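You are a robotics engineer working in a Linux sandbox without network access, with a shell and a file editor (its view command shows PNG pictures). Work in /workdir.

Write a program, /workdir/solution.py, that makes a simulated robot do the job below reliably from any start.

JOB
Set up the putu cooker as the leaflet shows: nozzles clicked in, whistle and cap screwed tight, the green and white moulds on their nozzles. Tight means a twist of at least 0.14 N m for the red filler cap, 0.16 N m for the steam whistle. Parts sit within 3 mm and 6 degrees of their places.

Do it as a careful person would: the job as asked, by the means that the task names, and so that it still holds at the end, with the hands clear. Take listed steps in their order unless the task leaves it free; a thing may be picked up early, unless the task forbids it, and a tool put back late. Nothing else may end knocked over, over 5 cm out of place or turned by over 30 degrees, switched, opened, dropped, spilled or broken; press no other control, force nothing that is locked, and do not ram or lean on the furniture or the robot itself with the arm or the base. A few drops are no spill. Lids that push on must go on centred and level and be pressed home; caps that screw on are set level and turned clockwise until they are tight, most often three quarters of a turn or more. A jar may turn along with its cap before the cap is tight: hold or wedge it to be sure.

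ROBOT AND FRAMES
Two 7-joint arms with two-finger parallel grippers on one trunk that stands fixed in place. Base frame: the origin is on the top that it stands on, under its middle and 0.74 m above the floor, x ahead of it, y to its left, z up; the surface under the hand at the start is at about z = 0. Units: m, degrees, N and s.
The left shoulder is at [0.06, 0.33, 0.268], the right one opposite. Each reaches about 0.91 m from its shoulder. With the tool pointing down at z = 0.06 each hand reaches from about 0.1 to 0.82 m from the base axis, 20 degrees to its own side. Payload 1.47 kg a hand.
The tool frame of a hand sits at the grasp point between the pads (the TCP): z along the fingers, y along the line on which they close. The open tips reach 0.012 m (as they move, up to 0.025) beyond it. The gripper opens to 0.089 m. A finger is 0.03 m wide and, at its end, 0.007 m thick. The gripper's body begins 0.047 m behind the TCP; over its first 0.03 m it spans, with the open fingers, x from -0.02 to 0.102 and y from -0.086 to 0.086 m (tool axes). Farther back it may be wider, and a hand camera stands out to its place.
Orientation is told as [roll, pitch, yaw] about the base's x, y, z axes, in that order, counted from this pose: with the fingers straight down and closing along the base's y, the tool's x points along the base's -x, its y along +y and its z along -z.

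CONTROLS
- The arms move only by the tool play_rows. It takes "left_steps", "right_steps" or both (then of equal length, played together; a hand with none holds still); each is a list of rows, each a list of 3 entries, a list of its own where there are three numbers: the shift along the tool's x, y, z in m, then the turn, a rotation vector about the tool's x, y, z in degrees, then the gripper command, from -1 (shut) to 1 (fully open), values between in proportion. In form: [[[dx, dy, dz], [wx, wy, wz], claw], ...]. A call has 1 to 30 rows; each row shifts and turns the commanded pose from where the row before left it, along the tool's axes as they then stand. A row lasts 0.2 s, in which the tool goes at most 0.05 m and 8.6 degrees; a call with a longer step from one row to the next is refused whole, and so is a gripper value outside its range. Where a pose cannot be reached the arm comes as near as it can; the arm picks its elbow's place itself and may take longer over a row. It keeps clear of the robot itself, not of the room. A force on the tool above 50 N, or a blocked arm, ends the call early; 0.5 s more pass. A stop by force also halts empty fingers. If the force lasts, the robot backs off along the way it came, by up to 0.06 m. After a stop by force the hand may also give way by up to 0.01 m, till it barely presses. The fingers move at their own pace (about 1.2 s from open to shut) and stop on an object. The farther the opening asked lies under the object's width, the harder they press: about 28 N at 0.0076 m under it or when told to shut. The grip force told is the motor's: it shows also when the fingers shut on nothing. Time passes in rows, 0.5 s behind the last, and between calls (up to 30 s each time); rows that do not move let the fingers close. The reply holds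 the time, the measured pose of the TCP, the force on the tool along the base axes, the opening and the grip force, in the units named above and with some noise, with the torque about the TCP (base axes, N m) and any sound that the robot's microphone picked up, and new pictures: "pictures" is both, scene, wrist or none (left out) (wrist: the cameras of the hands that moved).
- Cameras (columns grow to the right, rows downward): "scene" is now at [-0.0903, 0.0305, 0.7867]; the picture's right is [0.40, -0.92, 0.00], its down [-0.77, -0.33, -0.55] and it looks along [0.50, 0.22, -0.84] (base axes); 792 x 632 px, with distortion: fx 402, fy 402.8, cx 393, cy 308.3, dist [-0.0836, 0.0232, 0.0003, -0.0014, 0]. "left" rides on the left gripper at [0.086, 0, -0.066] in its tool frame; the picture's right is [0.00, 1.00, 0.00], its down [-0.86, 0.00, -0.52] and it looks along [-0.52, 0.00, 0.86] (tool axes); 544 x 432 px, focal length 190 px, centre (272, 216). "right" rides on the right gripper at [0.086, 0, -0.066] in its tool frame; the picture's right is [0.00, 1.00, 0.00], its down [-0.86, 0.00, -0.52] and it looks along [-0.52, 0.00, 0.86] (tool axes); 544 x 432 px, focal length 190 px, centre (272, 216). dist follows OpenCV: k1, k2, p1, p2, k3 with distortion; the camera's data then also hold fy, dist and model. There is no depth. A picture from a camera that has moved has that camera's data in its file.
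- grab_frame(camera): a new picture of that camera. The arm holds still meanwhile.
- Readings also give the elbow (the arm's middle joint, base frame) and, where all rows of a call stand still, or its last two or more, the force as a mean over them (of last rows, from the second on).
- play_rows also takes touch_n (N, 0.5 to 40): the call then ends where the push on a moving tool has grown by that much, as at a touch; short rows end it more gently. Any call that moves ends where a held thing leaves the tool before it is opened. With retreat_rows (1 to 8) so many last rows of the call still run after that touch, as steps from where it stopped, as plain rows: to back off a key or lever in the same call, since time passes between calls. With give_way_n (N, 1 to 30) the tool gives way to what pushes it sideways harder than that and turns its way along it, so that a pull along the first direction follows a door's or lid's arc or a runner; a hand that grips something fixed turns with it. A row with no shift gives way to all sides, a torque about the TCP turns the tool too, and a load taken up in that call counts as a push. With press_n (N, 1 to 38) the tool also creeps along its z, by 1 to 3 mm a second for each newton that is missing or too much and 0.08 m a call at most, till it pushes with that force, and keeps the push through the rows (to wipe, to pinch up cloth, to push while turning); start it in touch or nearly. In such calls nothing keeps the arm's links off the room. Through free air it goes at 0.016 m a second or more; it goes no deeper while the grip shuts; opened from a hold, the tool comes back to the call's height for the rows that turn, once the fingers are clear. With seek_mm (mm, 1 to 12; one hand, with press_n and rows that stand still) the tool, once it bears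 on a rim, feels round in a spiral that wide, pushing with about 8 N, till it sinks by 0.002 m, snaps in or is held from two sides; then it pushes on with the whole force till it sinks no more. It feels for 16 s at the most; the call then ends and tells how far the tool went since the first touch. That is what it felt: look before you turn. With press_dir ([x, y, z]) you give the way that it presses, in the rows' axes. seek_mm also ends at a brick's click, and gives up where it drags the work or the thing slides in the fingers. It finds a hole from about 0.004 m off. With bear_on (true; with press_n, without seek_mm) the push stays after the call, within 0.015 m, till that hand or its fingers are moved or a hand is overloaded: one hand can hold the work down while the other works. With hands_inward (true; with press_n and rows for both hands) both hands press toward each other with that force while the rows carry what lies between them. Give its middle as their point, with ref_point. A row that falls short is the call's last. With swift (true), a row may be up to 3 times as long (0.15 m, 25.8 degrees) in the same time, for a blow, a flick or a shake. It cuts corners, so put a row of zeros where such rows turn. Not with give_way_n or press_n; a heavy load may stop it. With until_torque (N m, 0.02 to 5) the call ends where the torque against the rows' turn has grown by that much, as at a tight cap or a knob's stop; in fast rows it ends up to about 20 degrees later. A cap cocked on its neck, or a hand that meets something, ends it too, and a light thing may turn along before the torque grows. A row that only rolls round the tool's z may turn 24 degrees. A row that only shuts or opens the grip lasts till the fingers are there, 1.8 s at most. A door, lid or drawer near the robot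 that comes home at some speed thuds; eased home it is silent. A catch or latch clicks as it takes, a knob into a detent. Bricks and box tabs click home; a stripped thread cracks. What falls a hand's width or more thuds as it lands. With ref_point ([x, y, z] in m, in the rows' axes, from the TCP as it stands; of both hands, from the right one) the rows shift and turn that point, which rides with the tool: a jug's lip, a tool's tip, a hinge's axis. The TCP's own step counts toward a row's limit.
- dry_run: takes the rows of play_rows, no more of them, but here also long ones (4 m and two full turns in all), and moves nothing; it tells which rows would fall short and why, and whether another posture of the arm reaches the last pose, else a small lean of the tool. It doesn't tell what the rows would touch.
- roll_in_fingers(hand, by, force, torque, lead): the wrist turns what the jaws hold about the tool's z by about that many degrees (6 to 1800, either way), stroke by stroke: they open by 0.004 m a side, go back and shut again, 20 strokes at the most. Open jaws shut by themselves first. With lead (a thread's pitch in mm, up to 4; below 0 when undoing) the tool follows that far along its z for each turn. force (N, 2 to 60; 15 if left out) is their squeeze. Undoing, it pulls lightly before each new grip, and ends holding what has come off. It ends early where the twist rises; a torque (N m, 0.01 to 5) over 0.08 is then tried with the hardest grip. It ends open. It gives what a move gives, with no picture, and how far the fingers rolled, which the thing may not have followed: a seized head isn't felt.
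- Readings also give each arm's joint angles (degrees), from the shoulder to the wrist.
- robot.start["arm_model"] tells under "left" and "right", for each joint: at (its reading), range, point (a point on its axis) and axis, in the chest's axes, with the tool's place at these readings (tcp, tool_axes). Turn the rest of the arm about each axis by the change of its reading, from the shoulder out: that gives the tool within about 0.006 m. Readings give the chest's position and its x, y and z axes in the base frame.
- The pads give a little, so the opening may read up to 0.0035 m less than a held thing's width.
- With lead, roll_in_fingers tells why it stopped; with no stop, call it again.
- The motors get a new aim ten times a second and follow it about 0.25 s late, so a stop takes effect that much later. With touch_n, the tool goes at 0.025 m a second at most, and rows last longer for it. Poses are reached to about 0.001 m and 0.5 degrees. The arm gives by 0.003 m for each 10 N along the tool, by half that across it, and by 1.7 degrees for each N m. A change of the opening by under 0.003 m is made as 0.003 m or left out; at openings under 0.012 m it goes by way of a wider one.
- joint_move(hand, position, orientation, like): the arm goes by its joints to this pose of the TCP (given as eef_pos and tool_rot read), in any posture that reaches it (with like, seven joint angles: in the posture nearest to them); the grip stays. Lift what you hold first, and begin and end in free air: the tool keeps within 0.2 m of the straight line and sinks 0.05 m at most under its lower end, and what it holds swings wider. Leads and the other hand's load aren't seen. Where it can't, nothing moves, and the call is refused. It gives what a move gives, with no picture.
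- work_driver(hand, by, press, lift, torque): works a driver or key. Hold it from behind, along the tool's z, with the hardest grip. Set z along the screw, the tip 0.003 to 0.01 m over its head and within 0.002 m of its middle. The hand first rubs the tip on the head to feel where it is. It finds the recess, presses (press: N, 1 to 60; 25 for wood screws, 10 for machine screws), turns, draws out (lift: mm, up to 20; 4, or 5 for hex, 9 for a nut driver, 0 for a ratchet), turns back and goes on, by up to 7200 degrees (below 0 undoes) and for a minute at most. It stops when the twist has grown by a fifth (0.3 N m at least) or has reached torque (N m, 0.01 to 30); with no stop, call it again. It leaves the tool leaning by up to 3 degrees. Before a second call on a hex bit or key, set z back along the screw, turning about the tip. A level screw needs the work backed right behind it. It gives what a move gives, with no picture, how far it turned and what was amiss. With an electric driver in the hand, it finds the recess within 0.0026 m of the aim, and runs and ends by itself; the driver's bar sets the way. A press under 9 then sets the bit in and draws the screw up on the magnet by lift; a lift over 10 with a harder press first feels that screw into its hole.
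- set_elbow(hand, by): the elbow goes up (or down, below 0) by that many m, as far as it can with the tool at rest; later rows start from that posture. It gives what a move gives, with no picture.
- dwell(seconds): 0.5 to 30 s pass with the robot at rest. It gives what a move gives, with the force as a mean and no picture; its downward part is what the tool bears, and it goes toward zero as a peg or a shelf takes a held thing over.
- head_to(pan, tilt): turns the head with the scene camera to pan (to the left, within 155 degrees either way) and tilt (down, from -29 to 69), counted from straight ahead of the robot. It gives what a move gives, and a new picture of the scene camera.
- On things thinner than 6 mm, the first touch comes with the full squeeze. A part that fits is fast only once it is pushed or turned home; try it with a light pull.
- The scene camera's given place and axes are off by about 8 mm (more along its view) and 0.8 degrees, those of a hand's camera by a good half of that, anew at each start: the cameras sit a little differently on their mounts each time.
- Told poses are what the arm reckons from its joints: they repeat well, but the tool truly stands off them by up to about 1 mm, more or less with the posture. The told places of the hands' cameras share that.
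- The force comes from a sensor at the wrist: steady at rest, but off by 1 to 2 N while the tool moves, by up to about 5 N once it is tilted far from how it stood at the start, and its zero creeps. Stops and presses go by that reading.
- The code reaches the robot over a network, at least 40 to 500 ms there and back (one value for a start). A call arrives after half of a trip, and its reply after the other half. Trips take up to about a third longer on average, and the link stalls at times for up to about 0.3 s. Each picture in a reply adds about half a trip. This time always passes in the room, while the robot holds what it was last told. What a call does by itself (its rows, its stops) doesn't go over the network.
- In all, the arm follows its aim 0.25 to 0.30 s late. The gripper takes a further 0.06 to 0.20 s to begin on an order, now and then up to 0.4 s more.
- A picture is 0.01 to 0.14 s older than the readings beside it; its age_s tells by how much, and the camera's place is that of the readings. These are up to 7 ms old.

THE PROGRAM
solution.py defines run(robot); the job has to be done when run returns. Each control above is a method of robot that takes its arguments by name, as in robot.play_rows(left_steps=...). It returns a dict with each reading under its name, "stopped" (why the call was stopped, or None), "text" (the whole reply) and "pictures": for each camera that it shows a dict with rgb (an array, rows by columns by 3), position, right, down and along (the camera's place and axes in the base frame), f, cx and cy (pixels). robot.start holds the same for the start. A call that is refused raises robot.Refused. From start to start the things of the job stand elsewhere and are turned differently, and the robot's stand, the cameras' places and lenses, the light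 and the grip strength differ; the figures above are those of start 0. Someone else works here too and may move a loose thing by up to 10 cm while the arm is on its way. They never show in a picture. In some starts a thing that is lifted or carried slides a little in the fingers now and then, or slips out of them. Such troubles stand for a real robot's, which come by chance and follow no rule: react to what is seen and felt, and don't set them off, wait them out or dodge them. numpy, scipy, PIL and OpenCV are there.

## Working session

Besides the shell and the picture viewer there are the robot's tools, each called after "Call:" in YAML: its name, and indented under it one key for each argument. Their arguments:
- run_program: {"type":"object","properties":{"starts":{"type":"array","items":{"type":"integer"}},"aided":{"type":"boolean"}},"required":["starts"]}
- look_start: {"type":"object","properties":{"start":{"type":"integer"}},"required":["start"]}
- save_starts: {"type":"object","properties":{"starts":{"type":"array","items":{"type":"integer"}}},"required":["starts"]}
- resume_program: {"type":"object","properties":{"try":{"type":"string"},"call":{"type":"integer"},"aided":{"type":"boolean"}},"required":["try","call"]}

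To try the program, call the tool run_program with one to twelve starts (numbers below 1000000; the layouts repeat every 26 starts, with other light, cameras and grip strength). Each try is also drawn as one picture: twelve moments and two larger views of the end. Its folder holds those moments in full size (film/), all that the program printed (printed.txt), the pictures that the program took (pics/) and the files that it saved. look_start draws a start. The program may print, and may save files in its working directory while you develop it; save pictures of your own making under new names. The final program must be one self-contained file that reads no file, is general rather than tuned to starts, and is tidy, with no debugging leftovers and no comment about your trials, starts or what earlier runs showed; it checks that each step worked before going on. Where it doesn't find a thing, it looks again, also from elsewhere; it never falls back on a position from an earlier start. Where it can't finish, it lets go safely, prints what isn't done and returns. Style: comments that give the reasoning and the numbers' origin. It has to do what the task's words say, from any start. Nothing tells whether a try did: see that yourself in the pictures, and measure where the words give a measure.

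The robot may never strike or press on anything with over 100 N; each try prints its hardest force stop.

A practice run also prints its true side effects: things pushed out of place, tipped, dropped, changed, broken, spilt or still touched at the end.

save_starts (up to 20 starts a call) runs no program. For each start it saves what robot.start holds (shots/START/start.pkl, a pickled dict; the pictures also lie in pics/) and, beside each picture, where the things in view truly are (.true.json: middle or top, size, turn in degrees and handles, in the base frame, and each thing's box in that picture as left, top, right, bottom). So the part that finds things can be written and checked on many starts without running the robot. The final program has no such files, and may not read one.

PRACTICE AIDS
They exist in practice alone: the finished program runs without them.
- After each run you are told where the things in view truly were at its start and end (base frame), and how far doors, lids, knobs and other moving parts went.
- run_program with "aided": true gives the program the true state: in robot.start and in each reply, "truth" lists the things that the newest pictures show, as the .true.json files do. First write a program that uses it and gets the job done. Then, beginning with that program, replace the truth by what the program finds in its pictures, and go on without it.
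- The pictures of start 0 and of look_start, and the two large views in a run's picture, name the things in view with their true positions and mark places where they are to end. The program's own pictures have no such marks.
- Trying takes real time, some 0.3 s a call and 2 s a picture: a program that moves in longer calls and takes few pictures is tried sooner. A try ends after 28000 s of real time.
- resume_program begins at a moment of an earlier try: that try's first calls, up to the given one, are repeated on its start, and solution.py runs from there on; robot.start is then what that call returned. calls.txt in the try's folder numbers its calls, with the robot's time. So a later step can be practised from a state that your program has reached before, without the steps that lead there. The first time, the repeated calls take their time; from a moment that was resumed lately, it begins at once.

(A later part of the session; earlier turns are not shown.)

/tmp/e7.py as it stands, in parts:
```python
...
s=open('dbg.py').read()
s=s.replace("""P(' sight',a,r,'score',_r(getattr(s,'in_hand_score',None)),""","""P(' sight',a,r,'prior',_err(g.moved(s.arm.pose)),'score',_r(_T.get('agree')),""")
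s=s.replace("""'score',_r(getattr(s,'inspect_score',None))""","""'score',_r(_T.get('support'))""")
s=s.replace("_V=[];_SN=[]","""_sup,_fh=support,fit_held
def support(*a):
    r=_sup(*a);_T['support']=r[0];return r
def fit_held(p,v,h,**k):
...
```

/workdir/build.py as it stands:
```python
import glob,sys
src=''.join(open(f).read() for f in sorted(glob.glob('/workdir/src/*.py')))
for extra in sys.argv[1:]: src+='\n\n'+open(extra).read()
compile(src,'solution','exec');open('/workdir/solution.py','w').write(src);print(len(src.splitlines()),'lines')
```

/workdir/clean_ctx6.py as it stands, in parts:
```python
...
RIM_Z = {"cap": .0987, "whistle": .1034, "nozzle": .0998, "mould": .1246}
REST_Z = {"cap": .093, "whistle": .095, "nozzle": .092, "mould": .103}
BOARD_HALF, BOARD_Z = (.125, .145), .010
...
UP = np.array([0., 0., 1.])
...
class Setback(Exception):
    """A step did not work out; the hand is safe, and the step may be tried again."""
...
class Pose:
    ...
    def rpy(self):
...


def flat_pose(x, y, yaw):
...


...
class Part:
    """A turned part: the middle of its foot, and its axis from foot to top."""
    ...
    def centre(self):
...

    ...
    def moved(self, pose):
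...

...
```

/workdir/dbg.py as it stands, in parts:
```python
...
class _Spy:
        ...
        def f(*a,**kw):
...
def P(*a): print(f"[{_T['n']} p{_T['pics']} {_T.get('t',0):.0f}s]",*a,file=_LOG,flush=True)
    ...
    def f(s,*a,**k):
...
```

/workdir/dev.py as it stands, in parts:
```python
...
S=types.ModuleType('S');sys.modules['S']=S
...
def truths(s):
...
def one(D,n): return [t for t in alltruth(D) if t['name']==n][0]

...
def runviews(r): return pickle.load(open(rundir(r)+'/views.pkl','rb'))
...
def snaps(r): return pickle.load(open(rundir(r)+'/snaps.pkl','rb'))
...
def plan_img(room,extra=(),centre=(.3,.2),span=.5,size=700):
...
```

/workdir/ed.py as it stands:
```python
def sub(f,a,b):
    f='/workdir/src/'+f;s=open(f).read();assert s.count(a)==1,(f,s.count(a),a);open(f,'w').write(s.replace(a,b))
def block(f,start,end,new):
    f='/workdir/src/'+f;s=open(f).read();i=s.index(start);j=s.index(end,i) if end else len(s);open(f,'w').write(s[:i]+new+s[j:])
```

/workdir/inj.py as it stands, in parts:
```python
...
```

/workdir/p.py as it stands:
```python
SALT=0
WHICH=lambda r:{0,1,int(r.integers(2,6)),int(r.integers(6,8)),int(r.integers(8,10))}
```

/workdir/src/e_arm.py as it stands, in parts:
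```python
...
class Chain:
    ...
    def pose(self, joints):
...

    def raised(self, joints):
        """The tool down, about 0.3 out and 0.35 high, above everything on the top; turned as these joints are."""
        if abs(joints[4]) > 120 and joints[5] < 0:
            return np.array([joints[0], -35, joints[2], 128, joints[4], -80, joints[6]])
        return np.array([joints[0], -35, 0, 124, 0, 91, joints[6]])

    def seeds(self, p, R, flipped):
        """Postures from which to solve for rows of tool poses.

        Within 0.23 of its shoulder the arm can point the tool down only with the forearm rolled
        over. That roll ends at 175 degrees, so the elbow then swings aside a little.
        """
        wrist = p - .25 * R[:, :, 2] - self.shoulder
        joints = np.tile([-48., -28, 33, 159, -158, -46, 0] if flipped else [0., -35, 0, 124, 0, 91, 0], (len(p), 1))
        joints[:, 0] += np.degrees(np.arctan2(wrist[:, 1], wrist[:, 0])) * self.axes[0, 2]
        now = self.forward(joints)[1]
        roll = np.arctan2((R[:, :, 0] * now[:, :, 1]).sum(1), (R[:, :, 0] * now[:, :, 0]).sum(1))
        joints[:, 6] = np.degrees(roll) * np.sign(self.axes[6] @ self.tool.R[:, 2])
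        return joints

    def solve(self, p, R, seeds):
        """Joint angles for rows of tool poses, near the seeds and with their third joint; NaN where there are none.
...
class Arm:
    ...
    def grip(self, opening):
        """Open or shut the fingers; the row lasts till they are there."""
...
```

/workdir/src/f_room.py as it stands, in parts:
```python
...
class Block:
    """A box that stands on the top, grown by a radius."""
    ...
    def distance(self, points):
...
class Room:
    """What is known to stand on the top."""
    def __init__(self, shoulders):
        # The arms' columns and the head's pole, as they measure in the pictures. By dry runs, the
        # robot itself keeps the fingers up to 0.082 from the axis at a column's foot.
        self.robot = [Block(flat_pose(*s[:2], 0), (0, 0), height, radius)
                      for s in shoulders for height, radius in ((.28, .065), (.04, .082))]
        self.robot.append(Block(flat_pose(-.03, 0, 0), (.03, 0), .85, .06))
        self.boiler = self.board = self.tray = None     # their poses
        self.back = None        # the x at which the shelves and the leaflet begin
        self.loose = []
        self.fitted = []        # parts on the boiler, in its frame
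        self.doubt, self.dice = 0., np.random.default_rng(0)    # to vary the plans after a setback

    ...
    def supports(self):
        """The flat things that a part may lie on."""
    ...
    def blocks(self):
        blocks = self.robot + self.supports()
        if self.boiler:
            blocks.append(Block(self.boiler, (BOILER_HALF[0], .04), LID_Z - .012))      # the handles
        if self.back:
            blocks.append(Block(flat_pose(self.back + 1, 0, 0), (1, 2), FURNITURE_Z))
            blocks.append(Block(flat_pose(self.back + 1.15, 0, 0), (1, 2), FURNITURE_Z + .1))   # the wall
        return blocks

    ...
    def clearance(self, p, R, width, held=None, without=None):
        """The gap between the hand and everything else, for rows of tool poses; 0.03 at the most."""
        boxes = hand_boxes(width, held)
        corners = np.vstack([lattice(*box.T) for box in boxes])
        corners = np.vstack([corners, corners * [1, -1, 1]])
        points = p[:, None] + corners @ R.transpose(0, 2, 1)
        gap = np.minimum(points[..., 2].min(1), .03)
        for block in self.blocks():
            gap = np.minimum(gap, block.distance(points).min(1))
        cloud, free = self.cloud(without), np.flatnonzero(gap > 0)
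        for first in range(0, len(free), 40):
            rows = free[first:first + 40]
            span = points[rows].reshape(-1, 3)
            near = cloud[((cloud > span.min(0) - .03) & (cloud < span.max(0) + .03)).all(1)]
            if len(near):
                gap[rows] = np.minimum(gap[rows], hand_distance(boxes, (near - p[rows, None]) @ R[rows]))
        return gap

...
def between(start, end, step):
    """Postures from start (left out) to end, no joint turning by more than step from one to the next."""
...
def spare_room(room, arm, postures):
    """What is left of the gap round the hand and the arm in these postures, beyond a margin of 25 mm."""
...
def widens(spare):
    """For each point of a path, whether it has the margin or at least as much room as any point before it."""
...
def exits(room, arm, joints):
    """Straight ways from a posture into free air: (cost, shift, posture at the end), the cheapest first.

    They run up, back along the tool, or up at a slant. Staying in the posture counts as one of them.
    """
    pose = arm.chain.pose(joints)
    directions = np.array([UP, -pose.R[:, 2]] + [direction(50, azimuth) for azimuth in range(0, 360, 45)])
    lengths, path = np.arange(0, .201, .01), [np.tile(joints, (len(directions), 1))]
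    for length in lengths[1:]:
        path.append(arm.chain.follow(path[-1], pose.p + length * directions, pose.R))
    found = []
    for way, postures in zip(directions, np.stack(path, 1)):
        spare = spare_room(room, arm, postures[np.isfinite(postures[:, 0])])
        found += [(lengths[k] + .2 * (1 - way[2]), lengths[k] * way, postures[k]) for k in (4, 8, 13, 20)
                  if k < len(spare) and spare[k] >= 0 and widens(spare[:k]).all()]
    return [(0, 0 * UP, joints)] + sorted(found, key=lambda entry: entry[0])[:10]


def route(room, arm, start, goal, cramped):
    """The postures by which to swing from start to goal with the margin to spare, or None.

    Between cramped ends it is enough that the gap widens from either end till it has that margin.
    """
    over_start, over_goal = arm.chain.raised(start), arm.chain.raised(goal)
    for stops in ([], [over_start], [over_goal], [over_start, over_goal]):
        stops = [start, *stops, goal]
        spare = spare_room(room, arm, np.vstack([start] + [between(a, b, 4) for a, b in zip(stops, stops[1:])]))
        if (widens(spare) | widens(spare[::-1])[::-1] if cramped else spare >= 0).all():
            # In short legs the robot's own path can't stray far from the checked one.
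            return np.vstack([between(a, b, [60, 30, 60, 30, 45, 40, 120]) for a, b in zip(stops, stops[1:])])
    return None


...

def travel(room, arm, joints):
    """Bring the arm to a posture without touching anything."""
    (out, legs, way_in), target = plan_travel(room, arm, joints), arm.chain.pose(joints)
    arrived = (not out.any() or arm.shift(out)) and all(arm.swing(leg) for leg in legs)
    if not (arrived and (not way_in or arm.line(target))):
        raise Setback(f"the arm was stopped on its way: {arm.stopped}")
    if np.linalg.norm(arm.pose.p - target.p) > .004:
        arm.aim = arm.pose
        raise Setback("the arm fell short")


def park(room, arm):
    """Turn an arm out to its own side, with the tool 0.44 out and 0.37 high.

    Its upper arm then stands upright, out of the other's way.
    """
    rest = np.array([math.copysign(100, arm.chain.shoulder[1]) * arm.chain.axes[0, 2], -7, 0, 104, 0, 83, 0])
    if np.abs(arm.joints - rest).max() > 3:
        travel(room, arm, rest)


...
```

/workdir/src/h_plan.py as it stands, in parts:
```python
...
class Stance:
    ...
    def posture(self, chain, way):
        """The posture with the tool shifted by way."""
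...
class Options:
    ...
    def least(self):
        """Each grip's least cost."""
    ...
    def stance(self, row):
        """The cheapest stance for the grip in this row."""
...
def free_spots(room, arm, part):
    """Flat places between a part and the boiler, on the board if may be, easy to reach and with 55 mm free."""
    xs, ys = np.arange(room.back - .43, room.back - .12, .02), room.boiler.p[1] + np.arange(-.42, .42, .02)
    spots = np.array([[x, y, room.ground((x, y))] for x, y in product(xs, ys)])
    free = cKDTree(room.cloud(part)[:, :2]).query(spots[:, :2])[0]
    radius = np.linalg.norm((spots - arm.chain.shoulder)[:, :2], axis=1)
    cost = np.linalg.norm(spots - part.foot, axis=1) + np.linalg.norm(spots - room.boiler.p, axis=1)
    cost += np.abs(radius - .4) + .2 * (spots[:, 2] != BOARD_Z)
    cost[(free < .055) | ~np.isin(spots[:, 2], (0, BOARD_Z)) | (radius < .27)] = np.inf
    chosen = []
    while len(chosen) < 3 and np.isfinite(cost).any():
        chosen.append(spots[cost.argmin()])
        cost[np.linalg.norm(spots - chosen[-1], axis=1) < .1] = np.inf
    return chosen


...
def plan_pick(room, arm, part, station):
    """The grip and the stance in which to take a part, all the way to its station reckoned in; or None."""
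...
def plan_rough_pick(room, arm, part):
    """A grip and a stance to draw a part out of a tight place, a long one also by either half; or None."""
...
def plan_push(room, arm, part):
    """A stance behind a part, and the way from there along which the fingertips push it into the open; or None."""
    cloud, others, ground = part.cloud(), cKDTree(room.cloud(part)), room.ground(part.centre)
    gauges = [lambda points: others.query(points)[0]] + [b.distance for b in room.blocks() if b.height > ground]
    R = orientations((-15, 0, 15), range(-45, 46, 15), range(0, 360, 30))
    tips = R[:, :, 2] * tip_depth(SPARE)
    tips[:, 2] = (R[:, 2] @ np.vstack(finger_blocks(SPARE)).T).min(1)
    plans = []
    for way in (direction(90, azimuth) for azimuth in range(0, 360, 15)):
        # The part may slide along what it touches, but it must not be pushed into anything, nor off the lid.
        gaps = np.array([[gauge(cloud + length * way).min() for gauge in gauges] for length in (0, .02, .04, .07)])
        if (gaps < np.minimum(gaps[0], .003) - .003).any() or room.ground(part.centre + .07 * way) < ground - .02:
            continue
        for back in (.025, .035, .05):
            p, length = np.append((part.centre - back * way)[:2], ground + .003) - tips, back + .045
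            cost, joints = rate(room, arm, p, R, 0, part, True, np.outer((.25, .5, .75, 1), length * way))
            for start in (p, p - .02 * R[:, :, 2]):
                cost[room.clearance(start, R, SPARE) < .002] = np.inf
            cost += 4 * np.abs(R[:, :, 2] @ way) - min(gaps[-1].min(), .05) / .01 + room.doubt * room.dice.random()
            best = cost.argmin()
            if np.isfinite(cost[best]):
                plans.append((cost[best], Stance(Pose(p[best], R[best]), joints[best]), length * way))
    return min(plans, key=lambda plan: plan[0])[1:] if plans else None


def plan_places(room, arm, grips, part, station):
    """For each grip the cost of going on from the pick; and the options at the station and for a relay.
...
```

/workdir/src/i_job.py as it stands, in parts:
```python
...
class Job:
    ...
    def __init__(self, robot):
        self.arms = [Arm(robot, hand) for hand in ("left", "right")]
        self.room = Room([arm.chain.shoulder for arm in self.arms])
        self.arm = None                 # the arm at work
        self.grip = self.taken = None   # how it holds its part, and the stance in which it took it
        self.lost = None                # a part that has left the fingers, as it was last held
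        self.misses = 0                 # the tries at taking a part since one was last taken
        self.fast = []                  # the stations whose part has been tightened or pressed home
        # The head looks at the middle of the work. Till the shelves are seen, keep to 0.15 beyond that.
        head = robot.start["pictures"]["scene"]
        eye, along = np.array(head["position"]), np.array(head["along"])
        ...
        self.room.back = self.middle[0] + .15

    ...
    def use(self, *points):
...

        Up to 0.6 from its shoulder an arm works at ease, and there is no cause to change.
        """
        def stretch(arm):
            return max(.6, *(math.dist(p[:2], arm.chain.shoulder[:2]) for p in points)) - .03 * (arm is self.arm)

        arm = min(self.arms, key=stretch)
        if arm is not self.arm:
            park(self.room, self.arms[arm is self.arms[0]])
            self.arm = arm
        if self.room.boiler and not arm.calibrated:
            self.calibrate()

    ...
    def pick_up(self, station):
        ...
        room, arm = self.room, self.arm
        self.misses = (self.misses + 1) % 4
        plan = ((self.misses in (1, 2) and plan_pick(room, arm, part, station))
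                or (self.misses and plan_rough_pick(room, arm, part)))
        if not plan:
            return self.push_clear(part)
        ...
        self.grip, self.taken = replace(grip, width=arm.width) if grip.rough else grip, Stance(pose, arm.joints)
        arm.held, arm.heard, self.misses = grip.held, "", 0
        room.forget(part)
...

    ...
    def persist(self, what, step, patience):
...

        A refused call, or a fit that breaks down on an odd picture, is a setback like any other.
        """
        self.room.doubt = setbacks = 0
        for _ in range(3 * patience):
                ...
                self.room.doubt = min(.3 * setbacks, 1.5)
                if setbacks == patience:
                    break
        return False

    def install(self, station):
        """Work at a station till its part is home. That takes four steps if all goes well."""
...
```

```bash
cd /workdir && cat > e1.py <<'EOF'
from ed import *
block('f_room.py',"        # The arms' columns","        self.robot.append(Block(flat_pose(-.03",'''        # The arms' columns and the head's pole, as they measure in the pictures.
        self.robot = [Block(flat_pose(*s[:2], 0), (0, 0), .28, .065) for s in shoulders]
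''')
sub('f_room.py','''        self.boiler = self.board = self.tray = None''','''        # By dry runs, the robot itself keeps the middle of a finger up to 0.082 from a column's axis.
        self.guards = [Block(flat_pose(*s[:2], 0), (0, 0), .04, .082) for s in shoulders]
        self.parked = []        # the room that it keeps round the parked arm
        self.boiler = self.board = self.tray = None''')
sub('f_room.py','blocks = self.robot + self.supports()\n','blocks = self.robot + self.parked + self.supports()\n')
sub('f_room.py','''        cloud, free = self.cloud(without)''','''        for guard in self.guards:
            gap = np.minimum(gap, guard.distance(p[:, None] + (corners * [0, 1, 1]) @ R.transpose(0, 2, 1)).min(1))
        cloud, free = self.cloud(without)''')
block('f_room.py','def route(','def travel(','''def route(room, arm, start, goal, high, cramped=False):
    """The postures by which to swing from start to goal with the margin to spare, or None.

    A high route may rise over everything. Between cramped ends it is enough that the gap widens
    from either end till it has that margin.
    """
    over_start, over_goal = arm.chain.raised(start), arm.chain.raised(goal)
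    for stops in [[]] + [[over_start], [over_goal], [over_start, over_goal]] * high:
        stops = [start, *stops, goal]
        spare = spare_room(room, arm, np.vstack([start] + [between(a, b, 4) for a, b in zip(stops, stops[1:])]))
        if (widens(spare) | widens(spare[::-1])[::-1] if cramped else spare >= 0).all():
            # In short legs the robot's own path can't stray far from the checked one.
            return np.vstack([between(a, b, [60, 30, 60, 30, 45, 40, 120]) for a, b in zip(stops, stops[1:])])
    return None


def plan_travel(room, arm, joints):
    """The way to a posture: a straight shift out, the postures to swing by, and whether a straight way in follows.

    A part is carried as low as can be, so that it doesn't fall far if it should slip.
    """
    legs = route(room, arm, arm.joints, joints, high=not arm.held)
    if legs is not None:
        return 0 * UP, legs, False
    ends = sorted(product(exits(room, arm, arm.joints), exits(room, arm, joints)), key=lambda two: two[0][0] + two[1][0])
    manners = [(False, False)] * bool(arm.held) + [(True, False), (True, True)]
    for manner, ((_, out, start), (_, back, goal)) in product(manners, ends):
        legs = route(room, arm, start, goal, *manner)
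        if legs is not None:
            return out, legs, back.any()
    raise Setback("there is no free way for the arm")


''')
sub('f_room.py','for k in (4, 8, 13, 20)','for k in (2, 4, 7, 10, 14, 20)')
sub('f_room.py','key=lambda entry: entry[0])[:10]','key=lambda entry: entry[0])[:14]')
sub('f_room.py','''    if np.abs(arm.joints - rest).max() > 3:
        travel(room, arm, rest)
''','''    room.parked = []
    if np.abs(arm.joints - rest).max() > 3:
        travel(room, arm, rest)
    room.parked = [Block(flat_pose(*arm.chain.shoulder[:2], 0), (0, 0), .6, .13)]
''')
sub('f_room.py',"    Its upper arm then stands upright, out of the other's way.","    Its upper arm then stands upright, and the robot keeps the other arm about 0.13 from that.")
sub('h_plan.py','''    cost[(free < .055) | ~np.isin(spots[:, 2], (0, BOARD_Z)) | (radius < .27)] = np.inf''','''    cramped = np.min([guard.distance(spots) for guard in room.guards], axis=0) < .19
    cost[(free < .055) | ~np.isin(spots[:, 2], (0, BOARD_Z)) | cramped] = np.inf''')
sub('h_plan.py','''    gauges = [lambda points: others.query(points)[0]] + [b.distance for b in room.blocks() if b.height > ground]''','''    gauges = [lambda points: others.query(points)[0]]
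    gauges += [block.distance for block in room.blocks() + room.guards if block.height > ground]''')
sub('i_job.py','''        Up to 0.6 from its shoulder an arm works at ease, and there is no cause to change.
        """
        def stretch(arm):
            return max(.6, *(math.dist(p[:2], arm.chain.shoulder[:2]) for p in points)) - .03 * (arm is self.arm)

        arm = min(self.arms, key=stretch)
        if arm is not self.arm:
            park(self.room, self.arms[arm is self.arms[0]])
            self.arm = arm
        if self.room.boiler and not arm.calibrated:''','''        An arm works at ease up to 0.6 from its shoulder and from 0.3 beyond the other's; then
        there is no cause to change.
        """
        def strain(pair):
            own, other = ([math.dist(p[:2], arm.chain.shoulder[:2]) for p in points] for arm in pair)
            return max(0, max(own) - .6, 2 * (.3 - min(other))) - .03 * (pair[0] is self.arm)

        arm, idle = min(self.arms, self.arms[::-1], key=strain)
        if arm is not self.arm:
            park(self.room, idle)
            self.arm = arm
        if self.room.boiler and not arm.calibrated:''')
sub('i_job.py',"        self.misses = 0                 # the tries at taking a part since one was last taken\n","        self.missed = []                # the parts that it has tried to take since it last took one\n")
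sub('i_job.py','''        self.misses = (self.misses + 1) % 4
        plan = ((self.misses in (1, 2) and plan_pick(room, arm, part, station))
                or (self.misses and plan_rough_pick(room, arm, part)))
''','''        misses = sum(map(part.same, self.missed)) % 4
        self.missed.append(part)
        plan = (misses < 2 and plan_pick(room, arm, part, station)) or (misses < 3 and plan_rough_pick(room, arm, part))
''')
sub('i_job.py','arm.held, arm.heard, self.misses = grip.held, "", 0','arm.held, arm.heard, self.missed = grip.held, "", []')
sub('i_job.py',"        self.misses = 0\n","")
sub('i_job.py','''                if setbacks == patience:
                    break
''','''                if setbacks == patience:
                    break
                if setbacks % 4 == 0 and self.arm:
                    self.arm.calibrated = False
''')
sub('i_job.py','''        A refused call, or a fit that breaks down on an odd picture, is a setback like any other.
''','''        A refused call, or a fit that breaks down on an odd picture, is a setback like any other.
        After every fourth one the camera is calibrated anew.
''')
EOF
python3 e1.py; cat >> dev.py <<'EOF'
_lj=loadjob
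def loadjob(r,n):
    job,st=_lj(r,n);new=S.Room([a.chain.shoulder for a in job.arms]);room=job.room;room.robot,room.guards=new.robot,new.guards
    room.parked=[S.Block(S.flat_pose(*a.chain.shoulder[:2],0),(0,0),.6,.13) for a in job.arms if a is not job.arm]
    return job,st
EOF
cat > t34.py <<'EOF'
from dev import *
# carry heights for all deliveries in some runs
for r in sys.argv[1:]:
    out=[];t0=time.time()
    for n,i,_ in snaps(r):
        job,st=loadjob(r,n);arm,room=job.arm,job.room
        if not arm.held or job.grip.rough or arm.width<.002 or arm.pose.p[2]>.2: continue
        room.doubt=0;c,fi,re=S.plan_places(room,arm,[job.grip],arm.held.moved(arm.pose),st)
        if not np.isfinite(fi.least[0]): continue
        goal=fi.stance(0).posture(arm.chain,(S.RIM_Z[st.kind]+.03-S.REST_Z[st.kind])*S.UP)
        o,legs,_=S.plan_travel(room,arm,goal);q=np.vstack([S.between(a,b,3) for a,b in zip(legs,legs[1:])]+[legs])
        out.append(f"{st.kind[0]}{max(arm.held.moved(arm.chain.pose(j)).centre[2] for j in q):.2f}")
    print(r,' '.join(out),round(time.time()-t0))
EOF
python3 t34.py 031_start10 031_start2 031_start5 027_start8 027_start1_ 027_start9 027_start13 2>&1 | tail -12
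```

```text
027_start8 c0.16 w0.35 n0.17 n0.19 n0.18 n0.20 m0.34 m0.29 m0.29 m0.34 29
Traceback (most recent call last):
  File "/workdir/t34.py", line 5, in <module>
    for n,i,_ in snaps(r):
                 ~~~~~^^^
  File "/workdir/dev.py", line 44, in snaps
    def snaps(r): return pickle.load(open(rundir(r)+'/snaps.pkl','rb'))
                                          ~~~~~~^^^
  File "/workdir/dev.py", line 34, in rundir
    def rundir(r): return glob.glob(f'/workdir/runs/{r}*')[0]
                          ~~~~~~~~~~~~~~~~~~~~~~~~~~~~~~~~^^^
IndexError: list index out of range
```

```bash
cd /workdir && python3 t34.py 031_start10 031_start2 031_start5 027_start9 027_start13 027_start14 2>&1 | tail -12
```

```text
031_start10 c0.16 c0.18 c0.18 w0.20 w0.23 n0.15 n0.35 n0.17 n0.35 m0.21 m0.20 m0.21 m0.26 26
031_start2 c0.21 c0.18 w0.35 n0.15 n0.19 n0.25 n0.19 m0.19 m0.29 m0.26 m0.26 m0.26 20
031_start5 c0.35 c0.21 w0.30 n0.19 n0.17 n0.17 n0.22 n0.22 m0.19 m0.21 m0.23 m0.23 m0.23 34
027_start9 c0.16 w0.61 n0.17 n0.18 n0.19 n0.17 n0.22 m0.19 m0.29 m0.26 m0.26 27
027_start13 c0.16 w0.21 n0.17 n0.35 n0.35 n0.19 m0.34 m0.34 m0.26 m0.23 34
027_start14 c0.16 w0.20 n0.15 n0.17 n0.17 n0.35 m0.19 m0.21 m0.29 m0.34 22
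```

```bash
cd /workdir && python3 - <<'EOF'
from dev import *
job,st=loadjob('031_start10',100);ch=job.arms[0].chain
for z in (.25,.27):
  for fl in (0,1):
    q=ch.raised(np.array([0,0,33.*fl,0,-158*fl,-46*fl,0]));P=ch.pose(q);print(P.p,P.rpy(),ch.solve(np.array([[P.p[0],P.p[1],z]]),P.R,q).round())
EOF
```

```text
[0.352  0.3298 0.3747] [ -0.0011  -0.001  179.9865] [[ -0. -37.   0. 146.  -0.  71.   0.]]
[0.1677 0.1413 0.3136] [ -3.6202  -2.7859 -25.0029] [[   6.  -33.   33.  138. -158.  -69.    2.]]
[0.352  0.3298 0.3747] [ -0.0011  -0.001  179.9865] [[ -0. -37.   0. 143.  -0.  75.   0.]]
[0.1677 0.1413 0.3136] [ -3.6202  -2.7859 -25.0029] [[   4.  -34.   33.  135. -158.  -72.    2.]]
```

```bash
cd /workdir && cat > e1.py <<'EOF'
from ed import *
block('e_arm.py','    def raised(','    def seeds(','''    def raised(self, joints, height):
        """The tool down, about 0.3 out and at this height (0.25 to 0.37); turned as these joints are."""
        bend = (.37 - height) * 180
        if abs(joints[4]) > 120 and joints[5] < 0:
            return np.array([joints[0], -35, joints[2], 128 + bend / 2, joints[4], -80 + bend / 2, joints[6]])
        return np.array([joints[0], -35, 0, 124 + bend, 0, 91 - bend, joints[6]])

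''')
block('f_room.py','def route(','        stops = [start, *stops, goal]','''def route(room, arm, start, goal, height, cramped=False):
    """The postures by which to swing from start to goal with the margin to spare, or None.

    It may rise to a height, if one is given. Between cramped ends it is enough that the gap
    widens from either end till it has that margin.
    """
    over_start, over_goal = arm.chain.raised(start, height), arm.chain.raised(goal, height)
    for stops in [[]] + [[over_start], [over_goal], [over_start, over_goal]] * (height > 0):
''')
sub('f_room.py','high=not arm.held)','0 if arm.held else .37)')
sub('f_room.py','manners = [(False, False)] * bool(arm.held) + [(True, False), (True, True)]','manners = [(0, False), (.26, False)] * bool(arm.held) + [(.37, False), (.37, True)]')
EOF
python3 e1.py; python3 t34.py 031_start10 031_start2 027_start9 027_start13 2>&1 | tail -12; python3 sm.py 031_start5 170 | sed -n '/INJECT drop whistle/,/rolled/p' | head -12;  python3 sm.py 031_start7 150 | sed -n '1,/INJECT drop mould/p' | grep -v "thud\|held thing" | head -20
```

```text
031_start10 c0.16 c0.18 c0.18 w0.20 w0.23 n0.15 n0.23 n0.17 n0.23 m0.21 m0.20 m0.21 m0.26 26
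031_start2 c0.21 c0.18 w0.23 n0.15 n0.19 n0.25 n0.19 m0.19 m0.29 m0.26 m0.26 m0.26 20
027_start9 c0.16 w0.45 n0.17 n0.18 n0.19 n0.17 n0.22 m0.19 m0.29 m0.26 m0.26 28
027_start13 c0.16 w0.21 n0.17 n0.23 n0.35 n0.19 m0.24 m0.23 m0.26 m0.23 34
[206 p43 514s] INJECT drop whistle [0.2558 0.2765 0.1495] 0.28
[208 p43 518s] SETBACK  w 0.0 whistle the arm was stopped on its way: the held thing left the tool @ ['_deliver', 'deliver', 'put_down', 'travel']
[225 p50 550s] found whistle [0.2788 0.3121 0.0216] 96 err[-0.2  0.1  0.6] tilt 95.7/96
[232 p51 568s]  closed  left w 0.0249 pitch 100 cost 0.0 lean 4 [   0.  -20.   -2.  173.    4.   30. -142.]
[239 p51 585s]  relayed [ 0.2982 -0.0997  0.0113] 95
[255 p54 612s] found whistle [ 0.2979 -0.0999  0.0115] 96 err[-0.1  0.1  0.5] tilt 95.7/96
[257 p54 618s]    REFUSED joint_move it found no way there; nothing moved [ 77.  40.   0.  85. -24.  84. -34.] from [ 67.  28.   3. 103. -13.  63.  44.]
[260 p54 624s]    STOPPED short ['row 2 (row 2: the arm would meet the other arm; short by 0.002 m and 5.0 degrees)']
[260 p54 624s] SETBACK  w 0.0272 whistle the arm was stopped on its way: out of reach @ ['pick_up', 'come_over', 'travel']
[273 p57 647s] found whistle [ 0.298  -0.0999  0.0114] 96 err[0.  0.1 0.4] tilt 95.6/96
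[275 p57 652s]    REFUSED joint_move it found no way there; nothing moved [ 77.  40.   0.  85. -24.  83. -35.] from [ 68.  28.   1. 103. -12.  63.  36.]
[278 p57 659s]    STOPPED short ['row 2 (row 2: the arm would meet the other arm; short by 0.002 m and 5.0 degrees)']
== 031_start7
[52 p17 103s] INJECT drop cap [0.3907 0.3641 0.3096] 0.23
[119 p29 309s]  rolled 901 1 [0.3315 0.0206 0.1136] True
[141 p34 354s] found whistle [0.4307 0.2796 0.0219] 96 err[-0.3 -0.4  0.9] tilt 96.5/96
[149 p35 369s]  closed  left w 0.0158 pitch 60 cost 0.82 lean 36 [ -7.   2.   4. 155.  85.  31.  41.]
[151 p35 373s] INJECT drop whistle [0.3945 0.1419 0.1911] 0.5
[168 p42 402s] found whistle [0.3753 0.1671 0.0965] 96 err[0.3 0.1 0.5] tilt 96.4/96
[176 p43 422s]  closed ROUGH left w 0.0155 pitch -96 cost 3.99 lean 0 [ 26. -15.   1. 152.   0.  43. -19.]
[182 p43 436s]  relayed [0.4262 0.3147 0.0217] 96
[193 p46 454s] found whistle [0.4254 0.3134 0.0217] 96 err[0.4 0.4 0.7] tilt 95.8/96
[202 p47 478s]  closed  left w 0.0248 pitch -100 cost 0.35 lean 4 [ -1.  -4.   2. 159.   3.  21. 163.]
[208 p47 494s]  relayed [0.4268 0.4145 0.0225] 95
[215 p50 505s] found whistle [0.4275 0.4156 0.0216] 97 err[0.5 0.6 0.6] tilt 96.6/96
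[228 p51 531s]  closed  left w 0.0158 pitch -20 cost 1.37 lean 77 [ -47.   47.    4.  105.   42.   95. -159.]
[278 p55 718s]  rolled 1062 62 [0.4179 0.0269 0.1194] True
[355 p71 879s] INJECT drop nozzle [0.4103 0.108  0.1594] 1.08
[373 p78 908s] found nozzle [0.4158 0.1213 0.103 ] 35 err[-0.2  0.3  1. ] tilt 34.8/35
[467 p101 1086s] found nozzle [0.1306 0.4705 0.0179] 34 err[0.6 0.5 0.9] tilt 34.5/35
[474 p102 1099s]  closed  left w 0.0228 pitch 40 cost 0.87 lean 19 [ -52.  -27.   -2.  176.   -8.   50. -129.]
[479 p103 1109s]  sight () True prior err[-1.3 -0.2  1.4] tilt 0.1/2 score 0.57 dfoot [-0.  0. -0.] dpitch 0.0 err[-1.3 -0.2  1.4] tilt 0.1/2 B[0.366 
```

```bash
cd /workdir && cat >> dbg.py <<'EOF'
_print=print
def print(*a,**k):
    if 'file' in k or str(a[0]).startswith('not done'): _print(*a,**k)
EOF
echo "SALT=1
WHICH=lambda r:{0,1,int(r.integers(2,6)),int(r.integers(6,8)),int(r.integers(8,10))}" > p.py; python3 build.py dbg.py p.py inj.py
```

```text
2291 lines
```

Call:
run_program:
  starts: [1,9,12,13]
  aided: true

```text
start 1: the program ran to its end; ended at 1606 s after 759 calls; force stops 1, the hardest at 50 N; side effects: none; picture: runs/032_start1/film.png
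truly, at the start (base frame, m): putu boiler middle [0.349, 0.036, 0.052], turned -91.0 degrees; bamboo mould of green dough middle [0.387, -0.198, 0.042], turned -88.0 degrees; bamboo mould of white dough middle [0.467, -0.195, 0.042], turned -88.0 degrees; bamboo mould of white dough middle [0.47, -0.275, 0.042], turned -88.0 degrees; bamboo mould of green dough middle [0.39, -0.278, 0.042], turned -88.0 degrees; steam nozzle middle [0.32, 0.341, 0.027], turned -130.0 degrees; steam nozzle middle [0.485, 0.28, 0.029], turned -37.0 degrees; steam nozzle middle [0.268, 0.229, 0.029], turned -138.0 degrees; steam nozzle middle [0.313, 0.474, 0.017], turned -107.0 degrees; red filler cap middle [0.378, 0.228, 0.019], turned 22.0 degrees; steam whistle middle [0.378, 0.456, 0.017], turned 67.0 degrees; packed snack box middle [0.651, 0.3, 0.229], turned -90.0 degrees; nozzle board middle [0.348, 0.326, 0.012], turned -95.0 degrees; packed snack box middle [0.661, 0.298, 0.174], turned -92.0 degrees; packed snack box middle [0.655, 0.496, 0.174], turned -87.0 degrees; packed snack box middle [0.66, 0.354, 0.028], turned -92.0 degrees
truly, at the end (base frame, m): putu boiler middle [0.35, 0.036, 0.052], turned -91.0 degrees; bamboo mould of green dough middle [0.31, 0.108, 0.14], turned 76.0 degrees; bamboo mould of white dough middle [0.391, 0.107, 0.14], turned 17.0 degrees; bamboo mould of white dough middle [0.309, 0.037, 0.14], turned -113.0 degrees; bamboo mould of green dough middle [0.39, 0.034, 0.14], turned 32.0 degrees; steam nozzle middle [0.311, 0.109, 0.106], turned 85.0 degrees; steam nozzle middle [0.39, 0.035, 0.106], turned 65.0 degrees; steam nozzle middle [0.391, 0.107, 0.106], turned 26.0 degrees; steam nozzle middle [0.31, 0.037, 0.106], turned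 12.0 degrees; red filler cap middle [0.306, -0.035, 0.094], turned -104.0 degrees; steam whistle middle [0.393, -0.037, 0.121], turned -125.0 degrees; red checked towel middle [0.101, -0.632, 0.023], its own corners [[0.197, -0.578, 0.01], [0.129, -0.656, 0.001], [0.009, -0.72, 0.001], [0.134, -0.578, 0.02]], 20% lying open

start 9: the program ran to its end; ended at 4476 s after 2828 calls; force stops 0; side effects: putu whistle was dropped, not set down; putu nozzle1 was dropped, not set down; picture: runs/032_start9/film.png
truly, at the start (base frame, m): putu boiler middle [0.361, 0.138, 0.052], turned -90.0 degrees; bamboo mould of green dough middle [0.402, -0.079, 0.042], turned -93.0 degrees; bamboo mould of white dough middle [0.482, -0.082, 0.042], turned -93.0 degrees; bamboo mould of white dough middle [0.478, -0.162, 0.042], turned -93.0 degrees; bamboo mould of green dough middle [0.398, -0.159, 0.042], turned -93.0 degrees; steam nozzle middle [0.442, 0.372, 0.029], turned -70.0 degrees; steam nozzle middle [0.464, 0.472, 0.019], turned -115.0 degrees; steam nozzle middle [0.433, 0.56, 0.029], turned 15.0 degrees; steam nozzle middle [0.185, 0.349, 0.029], turned 49.0 degrees; red filler cap middle [0.279, 0.332, 0.019], turned -79.0 degrees; steam whistle middle [0.17, 0.461, 0.018], turned 129.0 degrees; packed snack box middle [0.651, 0.4, 0.229], turned -90.0 degrees; nozzle board middle [0.314, 0.45, 0.012], turned -90.0 degrees; packed snack box middle [0.661, 0.398, 0.174], turned -92.0 degrees; packed snack box middle [0.654, 0.596, 0.174], turned -87.0 degrees; mould tray middle [0.44, -0.121, 0.007], turned -93.0 degrees
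truly, at the end (base frame, m): putu boiler middle [0.361, 0.138, 0.052], turned -90.0 degrees; bamboo mould of green dough middle [0.401, 0.138, 0.14], turned -108.0 degrees; bamboo mould of white dough middle [0.5, 0.094, 0.018], turned -94.0 degrees; bamboo mould of white dough middle [0.401, 0.21, 0.14], turned -22.0 degrees; bamboo mould of green dough middle [0.321, 0.21, 0.14], turned 31.0 degrees; steam nozzle middle [0.401, 0.21, 0.106], turned -104.0 degrees; steam nozzle middle [0.321, 0.21, 0.106], turned -54.0 degrees; steam nozzle middle [0.321, 0.138, 0.106], turned -165.0 degrees; steam nozzle middle [0.401, 0.138, 0.106], turned 4.0 degrees; red filler cap middle [0.319, 0.066, 0.094], turned 25.0 degrees; steam whistle middle [0.406, 0.066, 0.121], turned 74.0 degrees; red checked towel middle [0.101, -0.531, 0.023], its own corners [[0.197, -0.478, 0.01], [0.129, -0.556, 0.001], [0.009, -0.62, 0.001], [0.134, -0.478, 0.02]], 20% lying open
not done: the white mould at [ 0.   -0.04] from the boiler's middle

start 12: the program ran to its end; ended at 5016 s after 3110 calls; force stops 1, the hardest at 50 N; side effects: none; picture: runs/032_start12/film.png
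truly, at the start (base frame, m): putu boiler middle [0.39, 0.049, 0.052], turned -90.0 degrees; bamboo mould of green dough middle [0.386, -0.178, 0.042], turned -93.0 degrees; bamboo mould of white dough middle [0.465, -0.182, 0.042], turned -93.0 degrees; bamboo mould of white dough middle [0.461, -0.262, 0.042], turned -93.0 degrees; bamboo mould of green dough middle [0.381, -0.258, 0.042], turned -93.0 degrees; steam nozzle middle [0.425, 0.367, 0.029], turned 14.0 degrees; steam nozzle middle [0.359, 0.239, 0.029], turned -8.0 degrees; steam nozzle middle [0.302, 0.32, 0.027], turned 33.0 degrees; steam nozzle middle [0.178, 0.419, 0.019], turned 49.0 degrees; red filler cap middle [0.498, 0.276, 0.017], turned 56.0 degrees; steam whistle middle [0.375, 0.304, 0.021], turned -97.0 degrees; packed snack box middle [0.651, 0.3, 0.229], turned -90.0 degrees; packed snack box middle [0.661, 0.298, 0.174], turned -92.0 degrees; nozzle board middle [0.342, 0.335, 0.012], turned -85.0 degrees; packed snack box middle [0.654, 0.496, 0.174], turned -87.0 degrees; leaflet middle [0.655, -0.105, 0.133], turned -90.0 degrees
truly, at the end (base frame, m): putu boiler middle [0.39, 0.049, 0.052], turned -90.0 degrees; bamboo mould of green dough middle [0.43, 0.049, 0.14], turned 162.0 degrees; bamboo mould of white dough middle [0.516, 0.054, 0.018], turned -81.0 degrees; bamboo mould of white dough middle [0.43, 0.122, 0.14], turned -63.0 degrees; bamboo mould of green dough middle [0.35, 0.122, 0.14], turned -118.0 degrees; steam nozzle middle [0.43, 0.121, 0.106], turned 88.0 degrees; steam nozzle middle [0.35, 0.049, 0.106], turned 66.0 degrees; steam nozzle middle [0.43, 0.049, 0.106], turned 110.0 degrees; steam nozzle middle [0.35, 0.121, 0.106], turned 93.0 degrees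; red filler cap middle [0.348, -0.023, 0.094], turned 24.0 degrees; steam whistle middle [0.435, -0.023, 0.121], turned -98.0 degrees; red checked towel middle [0.101, -0.631, 0.023], its own corners [[0.197, -0.578, 0.01], [0.129, -0.656, 0.001], [0.009, -0.72, 0.001], [0.134, -0.578, 0.02]], 20% lying open
not done: the white mould at [ 0.   -0.04] from the boiler's middle

start 13: the program ran to its end; ended at 1551 s after 815 calls; force stops 0; side effects: none; picture: runs/032_start13/film.png
truly, at the start (base frame, m): putu boiler middle [0.383, 0.048, 0.052], turned -89.0 degrees; bamboo mould of green dough middle [0.401, -0.18, 0.042], turned -94.0 degrees; bamboo mould of white dough middle [0.481, -0.186, 0.042], turned -94.0 degrees; bamboo mould of white dough middle [0.475, -0.266, 0.042], turned -94.0 degrees; bamboo mould of green dough middle [0.395, -0.26, 0.042], turned -94.0 degrees; steam nozzle middle [0.494, 0.272, 0.019], turned 105.0 degrees; steam nozzle middle [0.309, 0.454, 0.019], turned 102.0 degrees; steam nozzle middle [0.391, 0.361, 0.029], turned 100.0 degrees; steam nozzle middle [0.178, 0.317, 0.019], turned 102.0 degrees; red filler cap middle [0.327, 0.244, 0.019], turned -39.0 degrees; steam whistle middle [0.206, 0.22, 0.021], turned 153.0 degrees; packed snack box middle [0.651, 0.3, 0.229], turned -90.0 degrees; nozzle board middle [0.335, 0.325, 0.012], turned -90.0 degrees; packed snack box middle [0.661, 0.298, 0.174], turned -92.0 degrees; leaflet middle [0.651, -0.12, 0.133], turned -90.0 degrees; mould tray middle [0.438, -0.223, 0.007], turned -94.0 degrees
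truly, at the end (base frame, m): putu boiler middle [0.384, 0.047, 0.052], turned -89.0 degrees; bamboo mould of green dough middle [0.424, 0.047, 0.14], turned 29.0 degrees; bamboo mould of white dough middle [0.423, 0.12, 0.14], turned -34.0 degrees; bamboo mould of white dough middle [0.475, -0.266, 0.042], turned -94.0 degrees; bamboo mould of green dough middle [0.342, 0.118, 0.14], turned 36.0 degrees; steam nozzle middle [0.422, 0.12, 0.106], turned 101.0 degrees; steam nozzle middle [0.342, 0.118, 0.106], turned 13.0 degrees; steam nozzle middle [0.435, 0.177, 0.016], turned -141.0 degrees; steam nozzle middle [0.424, 0.048, 0.106], turned -87.0 degrees; red filler cap middle [0.343, -0.026, 0.094], turned 74.0 degrees; steam whistle middle [0.43, -0.024, 0.121], turned -100.0 degrees; red checked towel middle [0.101, -0.632, 0.023], its own corners [[0.197, -0.578, 0.01], [0.129, -0.656, 0.001], [0.009, -0.72, 0.001], [0.134, -0.578, 0.02]], 20% lying open
not done: the nozzle at [ 0.   -0.04] from the boiler's middle
not done: the white mould at [ 0.   -0.04] from the boiler's middle
```

```bash
cd /workdir; for s in 1 12; do grep -B4 -A2 -i "STOPPED.*force" runs/032_start$s/log.txt | cut -c1-230 | head -9; echo; done; grep -B1 -A1 "INJECT drop \(whistle\|nozzle\)\|thud" runs/032_start9/log.txt | cut -c1-120 | grep -v "SETB\|--\|closed" | head -12; echo; python3 sm.py 032_start13 130 | sed -n '/INJECT drop nozzle/,$p' | grep -v "no way to get" | head -12
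```

```text
[383 p84 894s]  inspect nozzle 0.0923 score 0.58 err[-0.9  1.5  0.1] tilt 0.0/7 B[0.3493 0.0355] -91.46 err[-0.7 -0.5]
[391 p85 914s]   touch 20 False foot 0.0926 [1.  0.1 0.4]
[392 p85 917s]   touch 30 False foot 0.0922 [ 0.7 -0.3  0.4]
[393 p85 921s]    heard snap play_rows
[393 p85 921s]    STOPPED play_rows stopped in row 16 (left hand): the force on the tool passed its limit at 50 N (the readings are from after the stop); the commanded pose is now the measured one
[393 p85 921s]   touch 39 False foot 0.0883 [0.2 0.1 1.4]
[400 p87 933s]  inspect nozzle 0.0874 score 0.89 err[ 0.3 -0.7  0.2] tilt 0.0/0 B[0.3494 0.0353] -91.50 err[-0.6 -0.7]

[398 p79 876s]  inspect nozzle 0.093 score 0.74 err[-0.1  0.1  0.8] tilt 0.0/0 B[0.3899 0.049 ] -89.81 err[-0.1 -0. ]
[407 p80 895s]   touch 20 False foot 0.0932 [-0.9 -0.2  1. ]
[408 p80 896s]    STOPPED play_rows stopped in row 2 (left hand): the held thing left the tool; the commanded pose is now the measured one
[409 p80 900s]    heard snap play_rows
[409 p80 900s]    STOPPED play_rows stopped in row 17 (left hand): the force on the tool passed its limit at 50 N (the readings are from after the stop); the commanded pose is now the measured one
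[409 p80 900s]   touch 30 False foot 0.0882 [-0.8  0.3  2.2]
[409 p80 900s]   touch 30 False foot 0.0882 [-0.8  0.3  2.2]

[54 p17 98s] INJECT drop cap [0.3094 0.2744 0.1316] 0.21
[55 p17 100s]    heard thud play_rows
[658 p81 1051s]    REFUSED joint_move it found no way there; nothing moved [-36. -35.  14. 141. -71.   1.  -2.] from [-5
[661 p81 1055s] INJECT drop whistle [0.5522 0.3589 0.4359] 0.29
[662 p81 1057s]    heard thud play_rows
[891 p123 1535s] INJECT drop nozzle [0.4135 0.3075 0.1536] 0.54
[892 p123 1536s]    heard thud play_rows

[364 p74 793s] INJECT drop nozzle [0.4525 0.1769 0.1646] 0.56
[365 p74 795s]    heard thud play_rows
[366 p74 796s] SETBACK  w 0.0 nozzle the arm was stopped on its way: the held thing left the tool @ ['_deliver', 'deliver', 'trave
[392 p81 835s]    REFUSED joint_move it found no way there; nothing moved [ -46.  -38.   33.  165. -154.  -51.  130.] from [ -33. 
[410 p83 868s]  sight () True prior err[ 0.4  0.9 -0.4] tilt 0.1/0 score 0.07 dfoot [0. 0. 0.] dpitch 0.0 err[ 0.4  0.9 -0.4] tilt
[457 p93 948s]  sight () True prior err[ 1.7  0.4 -0. ] tilt 0.1/1 score 0.49 dfoot [-0.1 -0.1 -0.2] dpitch -0.0 err[1.7 0.5 0.1] 
[491 p101 1006s] found nozzle [0.4371 0.1779 0.0162] 122 err[2.1 0.9 0.2] tilt 121.6/123
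[500 p104 1023s] found nozzle [0.4374 0.1778 0.0158] 121 err[ 2.4  0.8 -0.2] tilt 121.1/123
[509 p107 1041s] found nozzle [0.4378 0.1776 0.0158] 122 err[ 2.8  0.6 -0.2] tilt 121.8/123
[518 p110 1054s] found nozzle [0.4378 0.1774 0.0161] 120 err[2.8 0.4 0.1] tilt 119.8/123
[537 p118 1082s] found nozzle [0.4375 0.1776 0.016 ] 120 err[ 2.5  0.6 -0. ] tilt 120.4/123
[545 p121 1098s] found nozzle [0.4374 0.1769 0.0149] 122 err[ 2.4 -0.1 -1.1] tilt 122.0/123
```

```bash
cd /workdir && cat > t28.py <<'EOF'
from t14 import *
ims=[]
for r,n in (('032_start13',500),('032_start9',1500),('032_start12',1500),('031_start5',920)):
    job,st=loadjob(r,n);room=job.room;room.doubt=0
    V=runviews(r);tr=[t for d in V[-60:] for t in d['truth'] if t['name'].startswith(('bamboo','steam n')) and t['tilt']>60][-1]
    c=[p for p in room.loose if p.kind==st.kind and p.tilt>60]
    if not c:
        for d in V[::-1]:
            c=[S.Part(*p) for p in d['loose'] if p[0]==st.kind and p[2][2]<.5]
            if c: room.loose.append(c[0]);break
    part=c[0];print(r,part.centre,part.axis,tr['centre'],room.back,[(t['centre'],t['size'],t['yaw']) for d in V for t in d['truth'] if t['name']=='leaflet'][:1])
    for arm in job.arms:
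        room.parked=[S.Block(S.flat_pose(*a.chain.shoulder[:2],0),(0,0),.6,.13) for a in job.arms if a is not arm]
        print('  ',arm.hand,[f(room,arm,part) is not None for f in (S.plan_rough_pick,S.plan_push)])
    ims.append(plan_img(room,centre=part.centre,span=.2,size=380))
cv2.imwrite('m.png',np.hstack(ims))
EOF
python3 t28.py; python3 - <<'EOF'
from dev import *
for s in range(16):
    T=truths(s);print(s,[(t['name'][:7],t['centre'],t['yaw']) for t in T if t['name'] in('leaflet','putu boiler')],sorted({t['name'] for t in T}-{'leaflet','putu boiler'}) if s==0 else '')
EOF
```

```text
032_start13 [0.4374 0.1778 0.0158] [ 0.6222 -0.5883 -0.5166] [0.435, 0.177, 0.016] 0.5480904761904761 [([0.651, -0.12, 0.133], [0.42, 0.193, 0.265], -90.0)]
   left [False, False]
   right [False, False]
032_start9 [0.4972 0.0955 0.0195] [-0.9979  0.0639  0.0096] [0.5, 0.094, 0.018] 0.5435518018560925 [([0.655, -0.027, 0.133], [0.42, 0.193, 0.265], -89.0)]
   left [False, False]
   right [False, False]
032_start12 [0.5135 0.0526 0.017 ] [0.9884 0.1514 0.0074] [0.516, 0.054, 0.018] 0.544680912626931 [([0.655, -0.105, 0.133], [0.42, 0.193, 0.265], -90.0)]
   left [False, False]
   right [False, False]
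031_start5 [ 0.2978 -0.1005  0.0176] [-0.0014  1.      0.0067] [0.513, -0.016, 0.018] 0.5478666382007786 [([0.646, -0.122, 0.133], [0.42, 0.193, 0.265], -90.0)]
   left [True, True]
   right [True, True]
0 [('putu bo', [0.381, 0.149, 0.052], 88.0)] ['bamboo mould of green dough', 'bamboo mould of white dough', 'mould tray', 'nozzle board', 'packed snack box', 'red filler cap', 'steam nozzle', 'steam whistle']
1 [('putu bo', [0.349, 0.036, 0.052], -91.0)] 
2 [('putu bo', [0.344, 0.082, 0.052], -93.0), ('leaflet', [0.642, -0.075, 0.133], -94.0)] 
3 [('putu bo', [0.377, 0.14, 0.052], -93.0), ('leaflet', [0.648, 0.014, 0.133], -91.0)] 
4 [('putu bo', [0.377, 0.131, 0.052], -93.0), ('leaflet', [0.648, 0.023, 0.133], -90.0)] 
5 [('putu bo', [0.341, 0.04, 0.052], -22.0)] 
6 [('putu bo', [0.345, 0.131, 0.052], -88.0), ('leaflet', [0.65, -0.02, 0.133], -91.0)] 
7 [('putu bo', [0.368, 0.095, 0.052], -85.0), ('leaflet', [0.642, 0.0, 0.133], -89.0)] 
8 [('putu bo', [0.239, 0.479, 0.052], -88.0), ('leaflet', [0.483, 0.315, 0.133], -95.0)] 
9 [('putu bo', [0.361, 0.138, 0.052], -90.0)] 
10 [('putu bo', [0.331, 0.001, 0.052], 177.0), ('leaflet', [0.641, -0.133, 0.133], -93.0)] 
11 [('putu bo', [0.355, 0.138, 0.052], -93.0), ('leaflet', [0.655, -0.03, 0.133], -90.0)] 
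12 [('putu bo', [0.39, 0.049, 0.052], -90.0), ('leaflet', [0.655, -0.105, 0.133], -90.0)] 
13 [('putu bo', [0.383, 0.048, 0.052], -89.0), ('leaflet', [0.651, -0.12, 0.133], -90.0)] 
14 [('putu bo', [0.375, 0.105, 0.052], -169.0), ('leaflet', [0.655, 0.024, 0.133], -90.0)] 
15 [('putu bo', [0.363, 0.132, 0.052], -160.0), ('leaflet', [0.646, -0.028, 0.133], -92.0)] 
```

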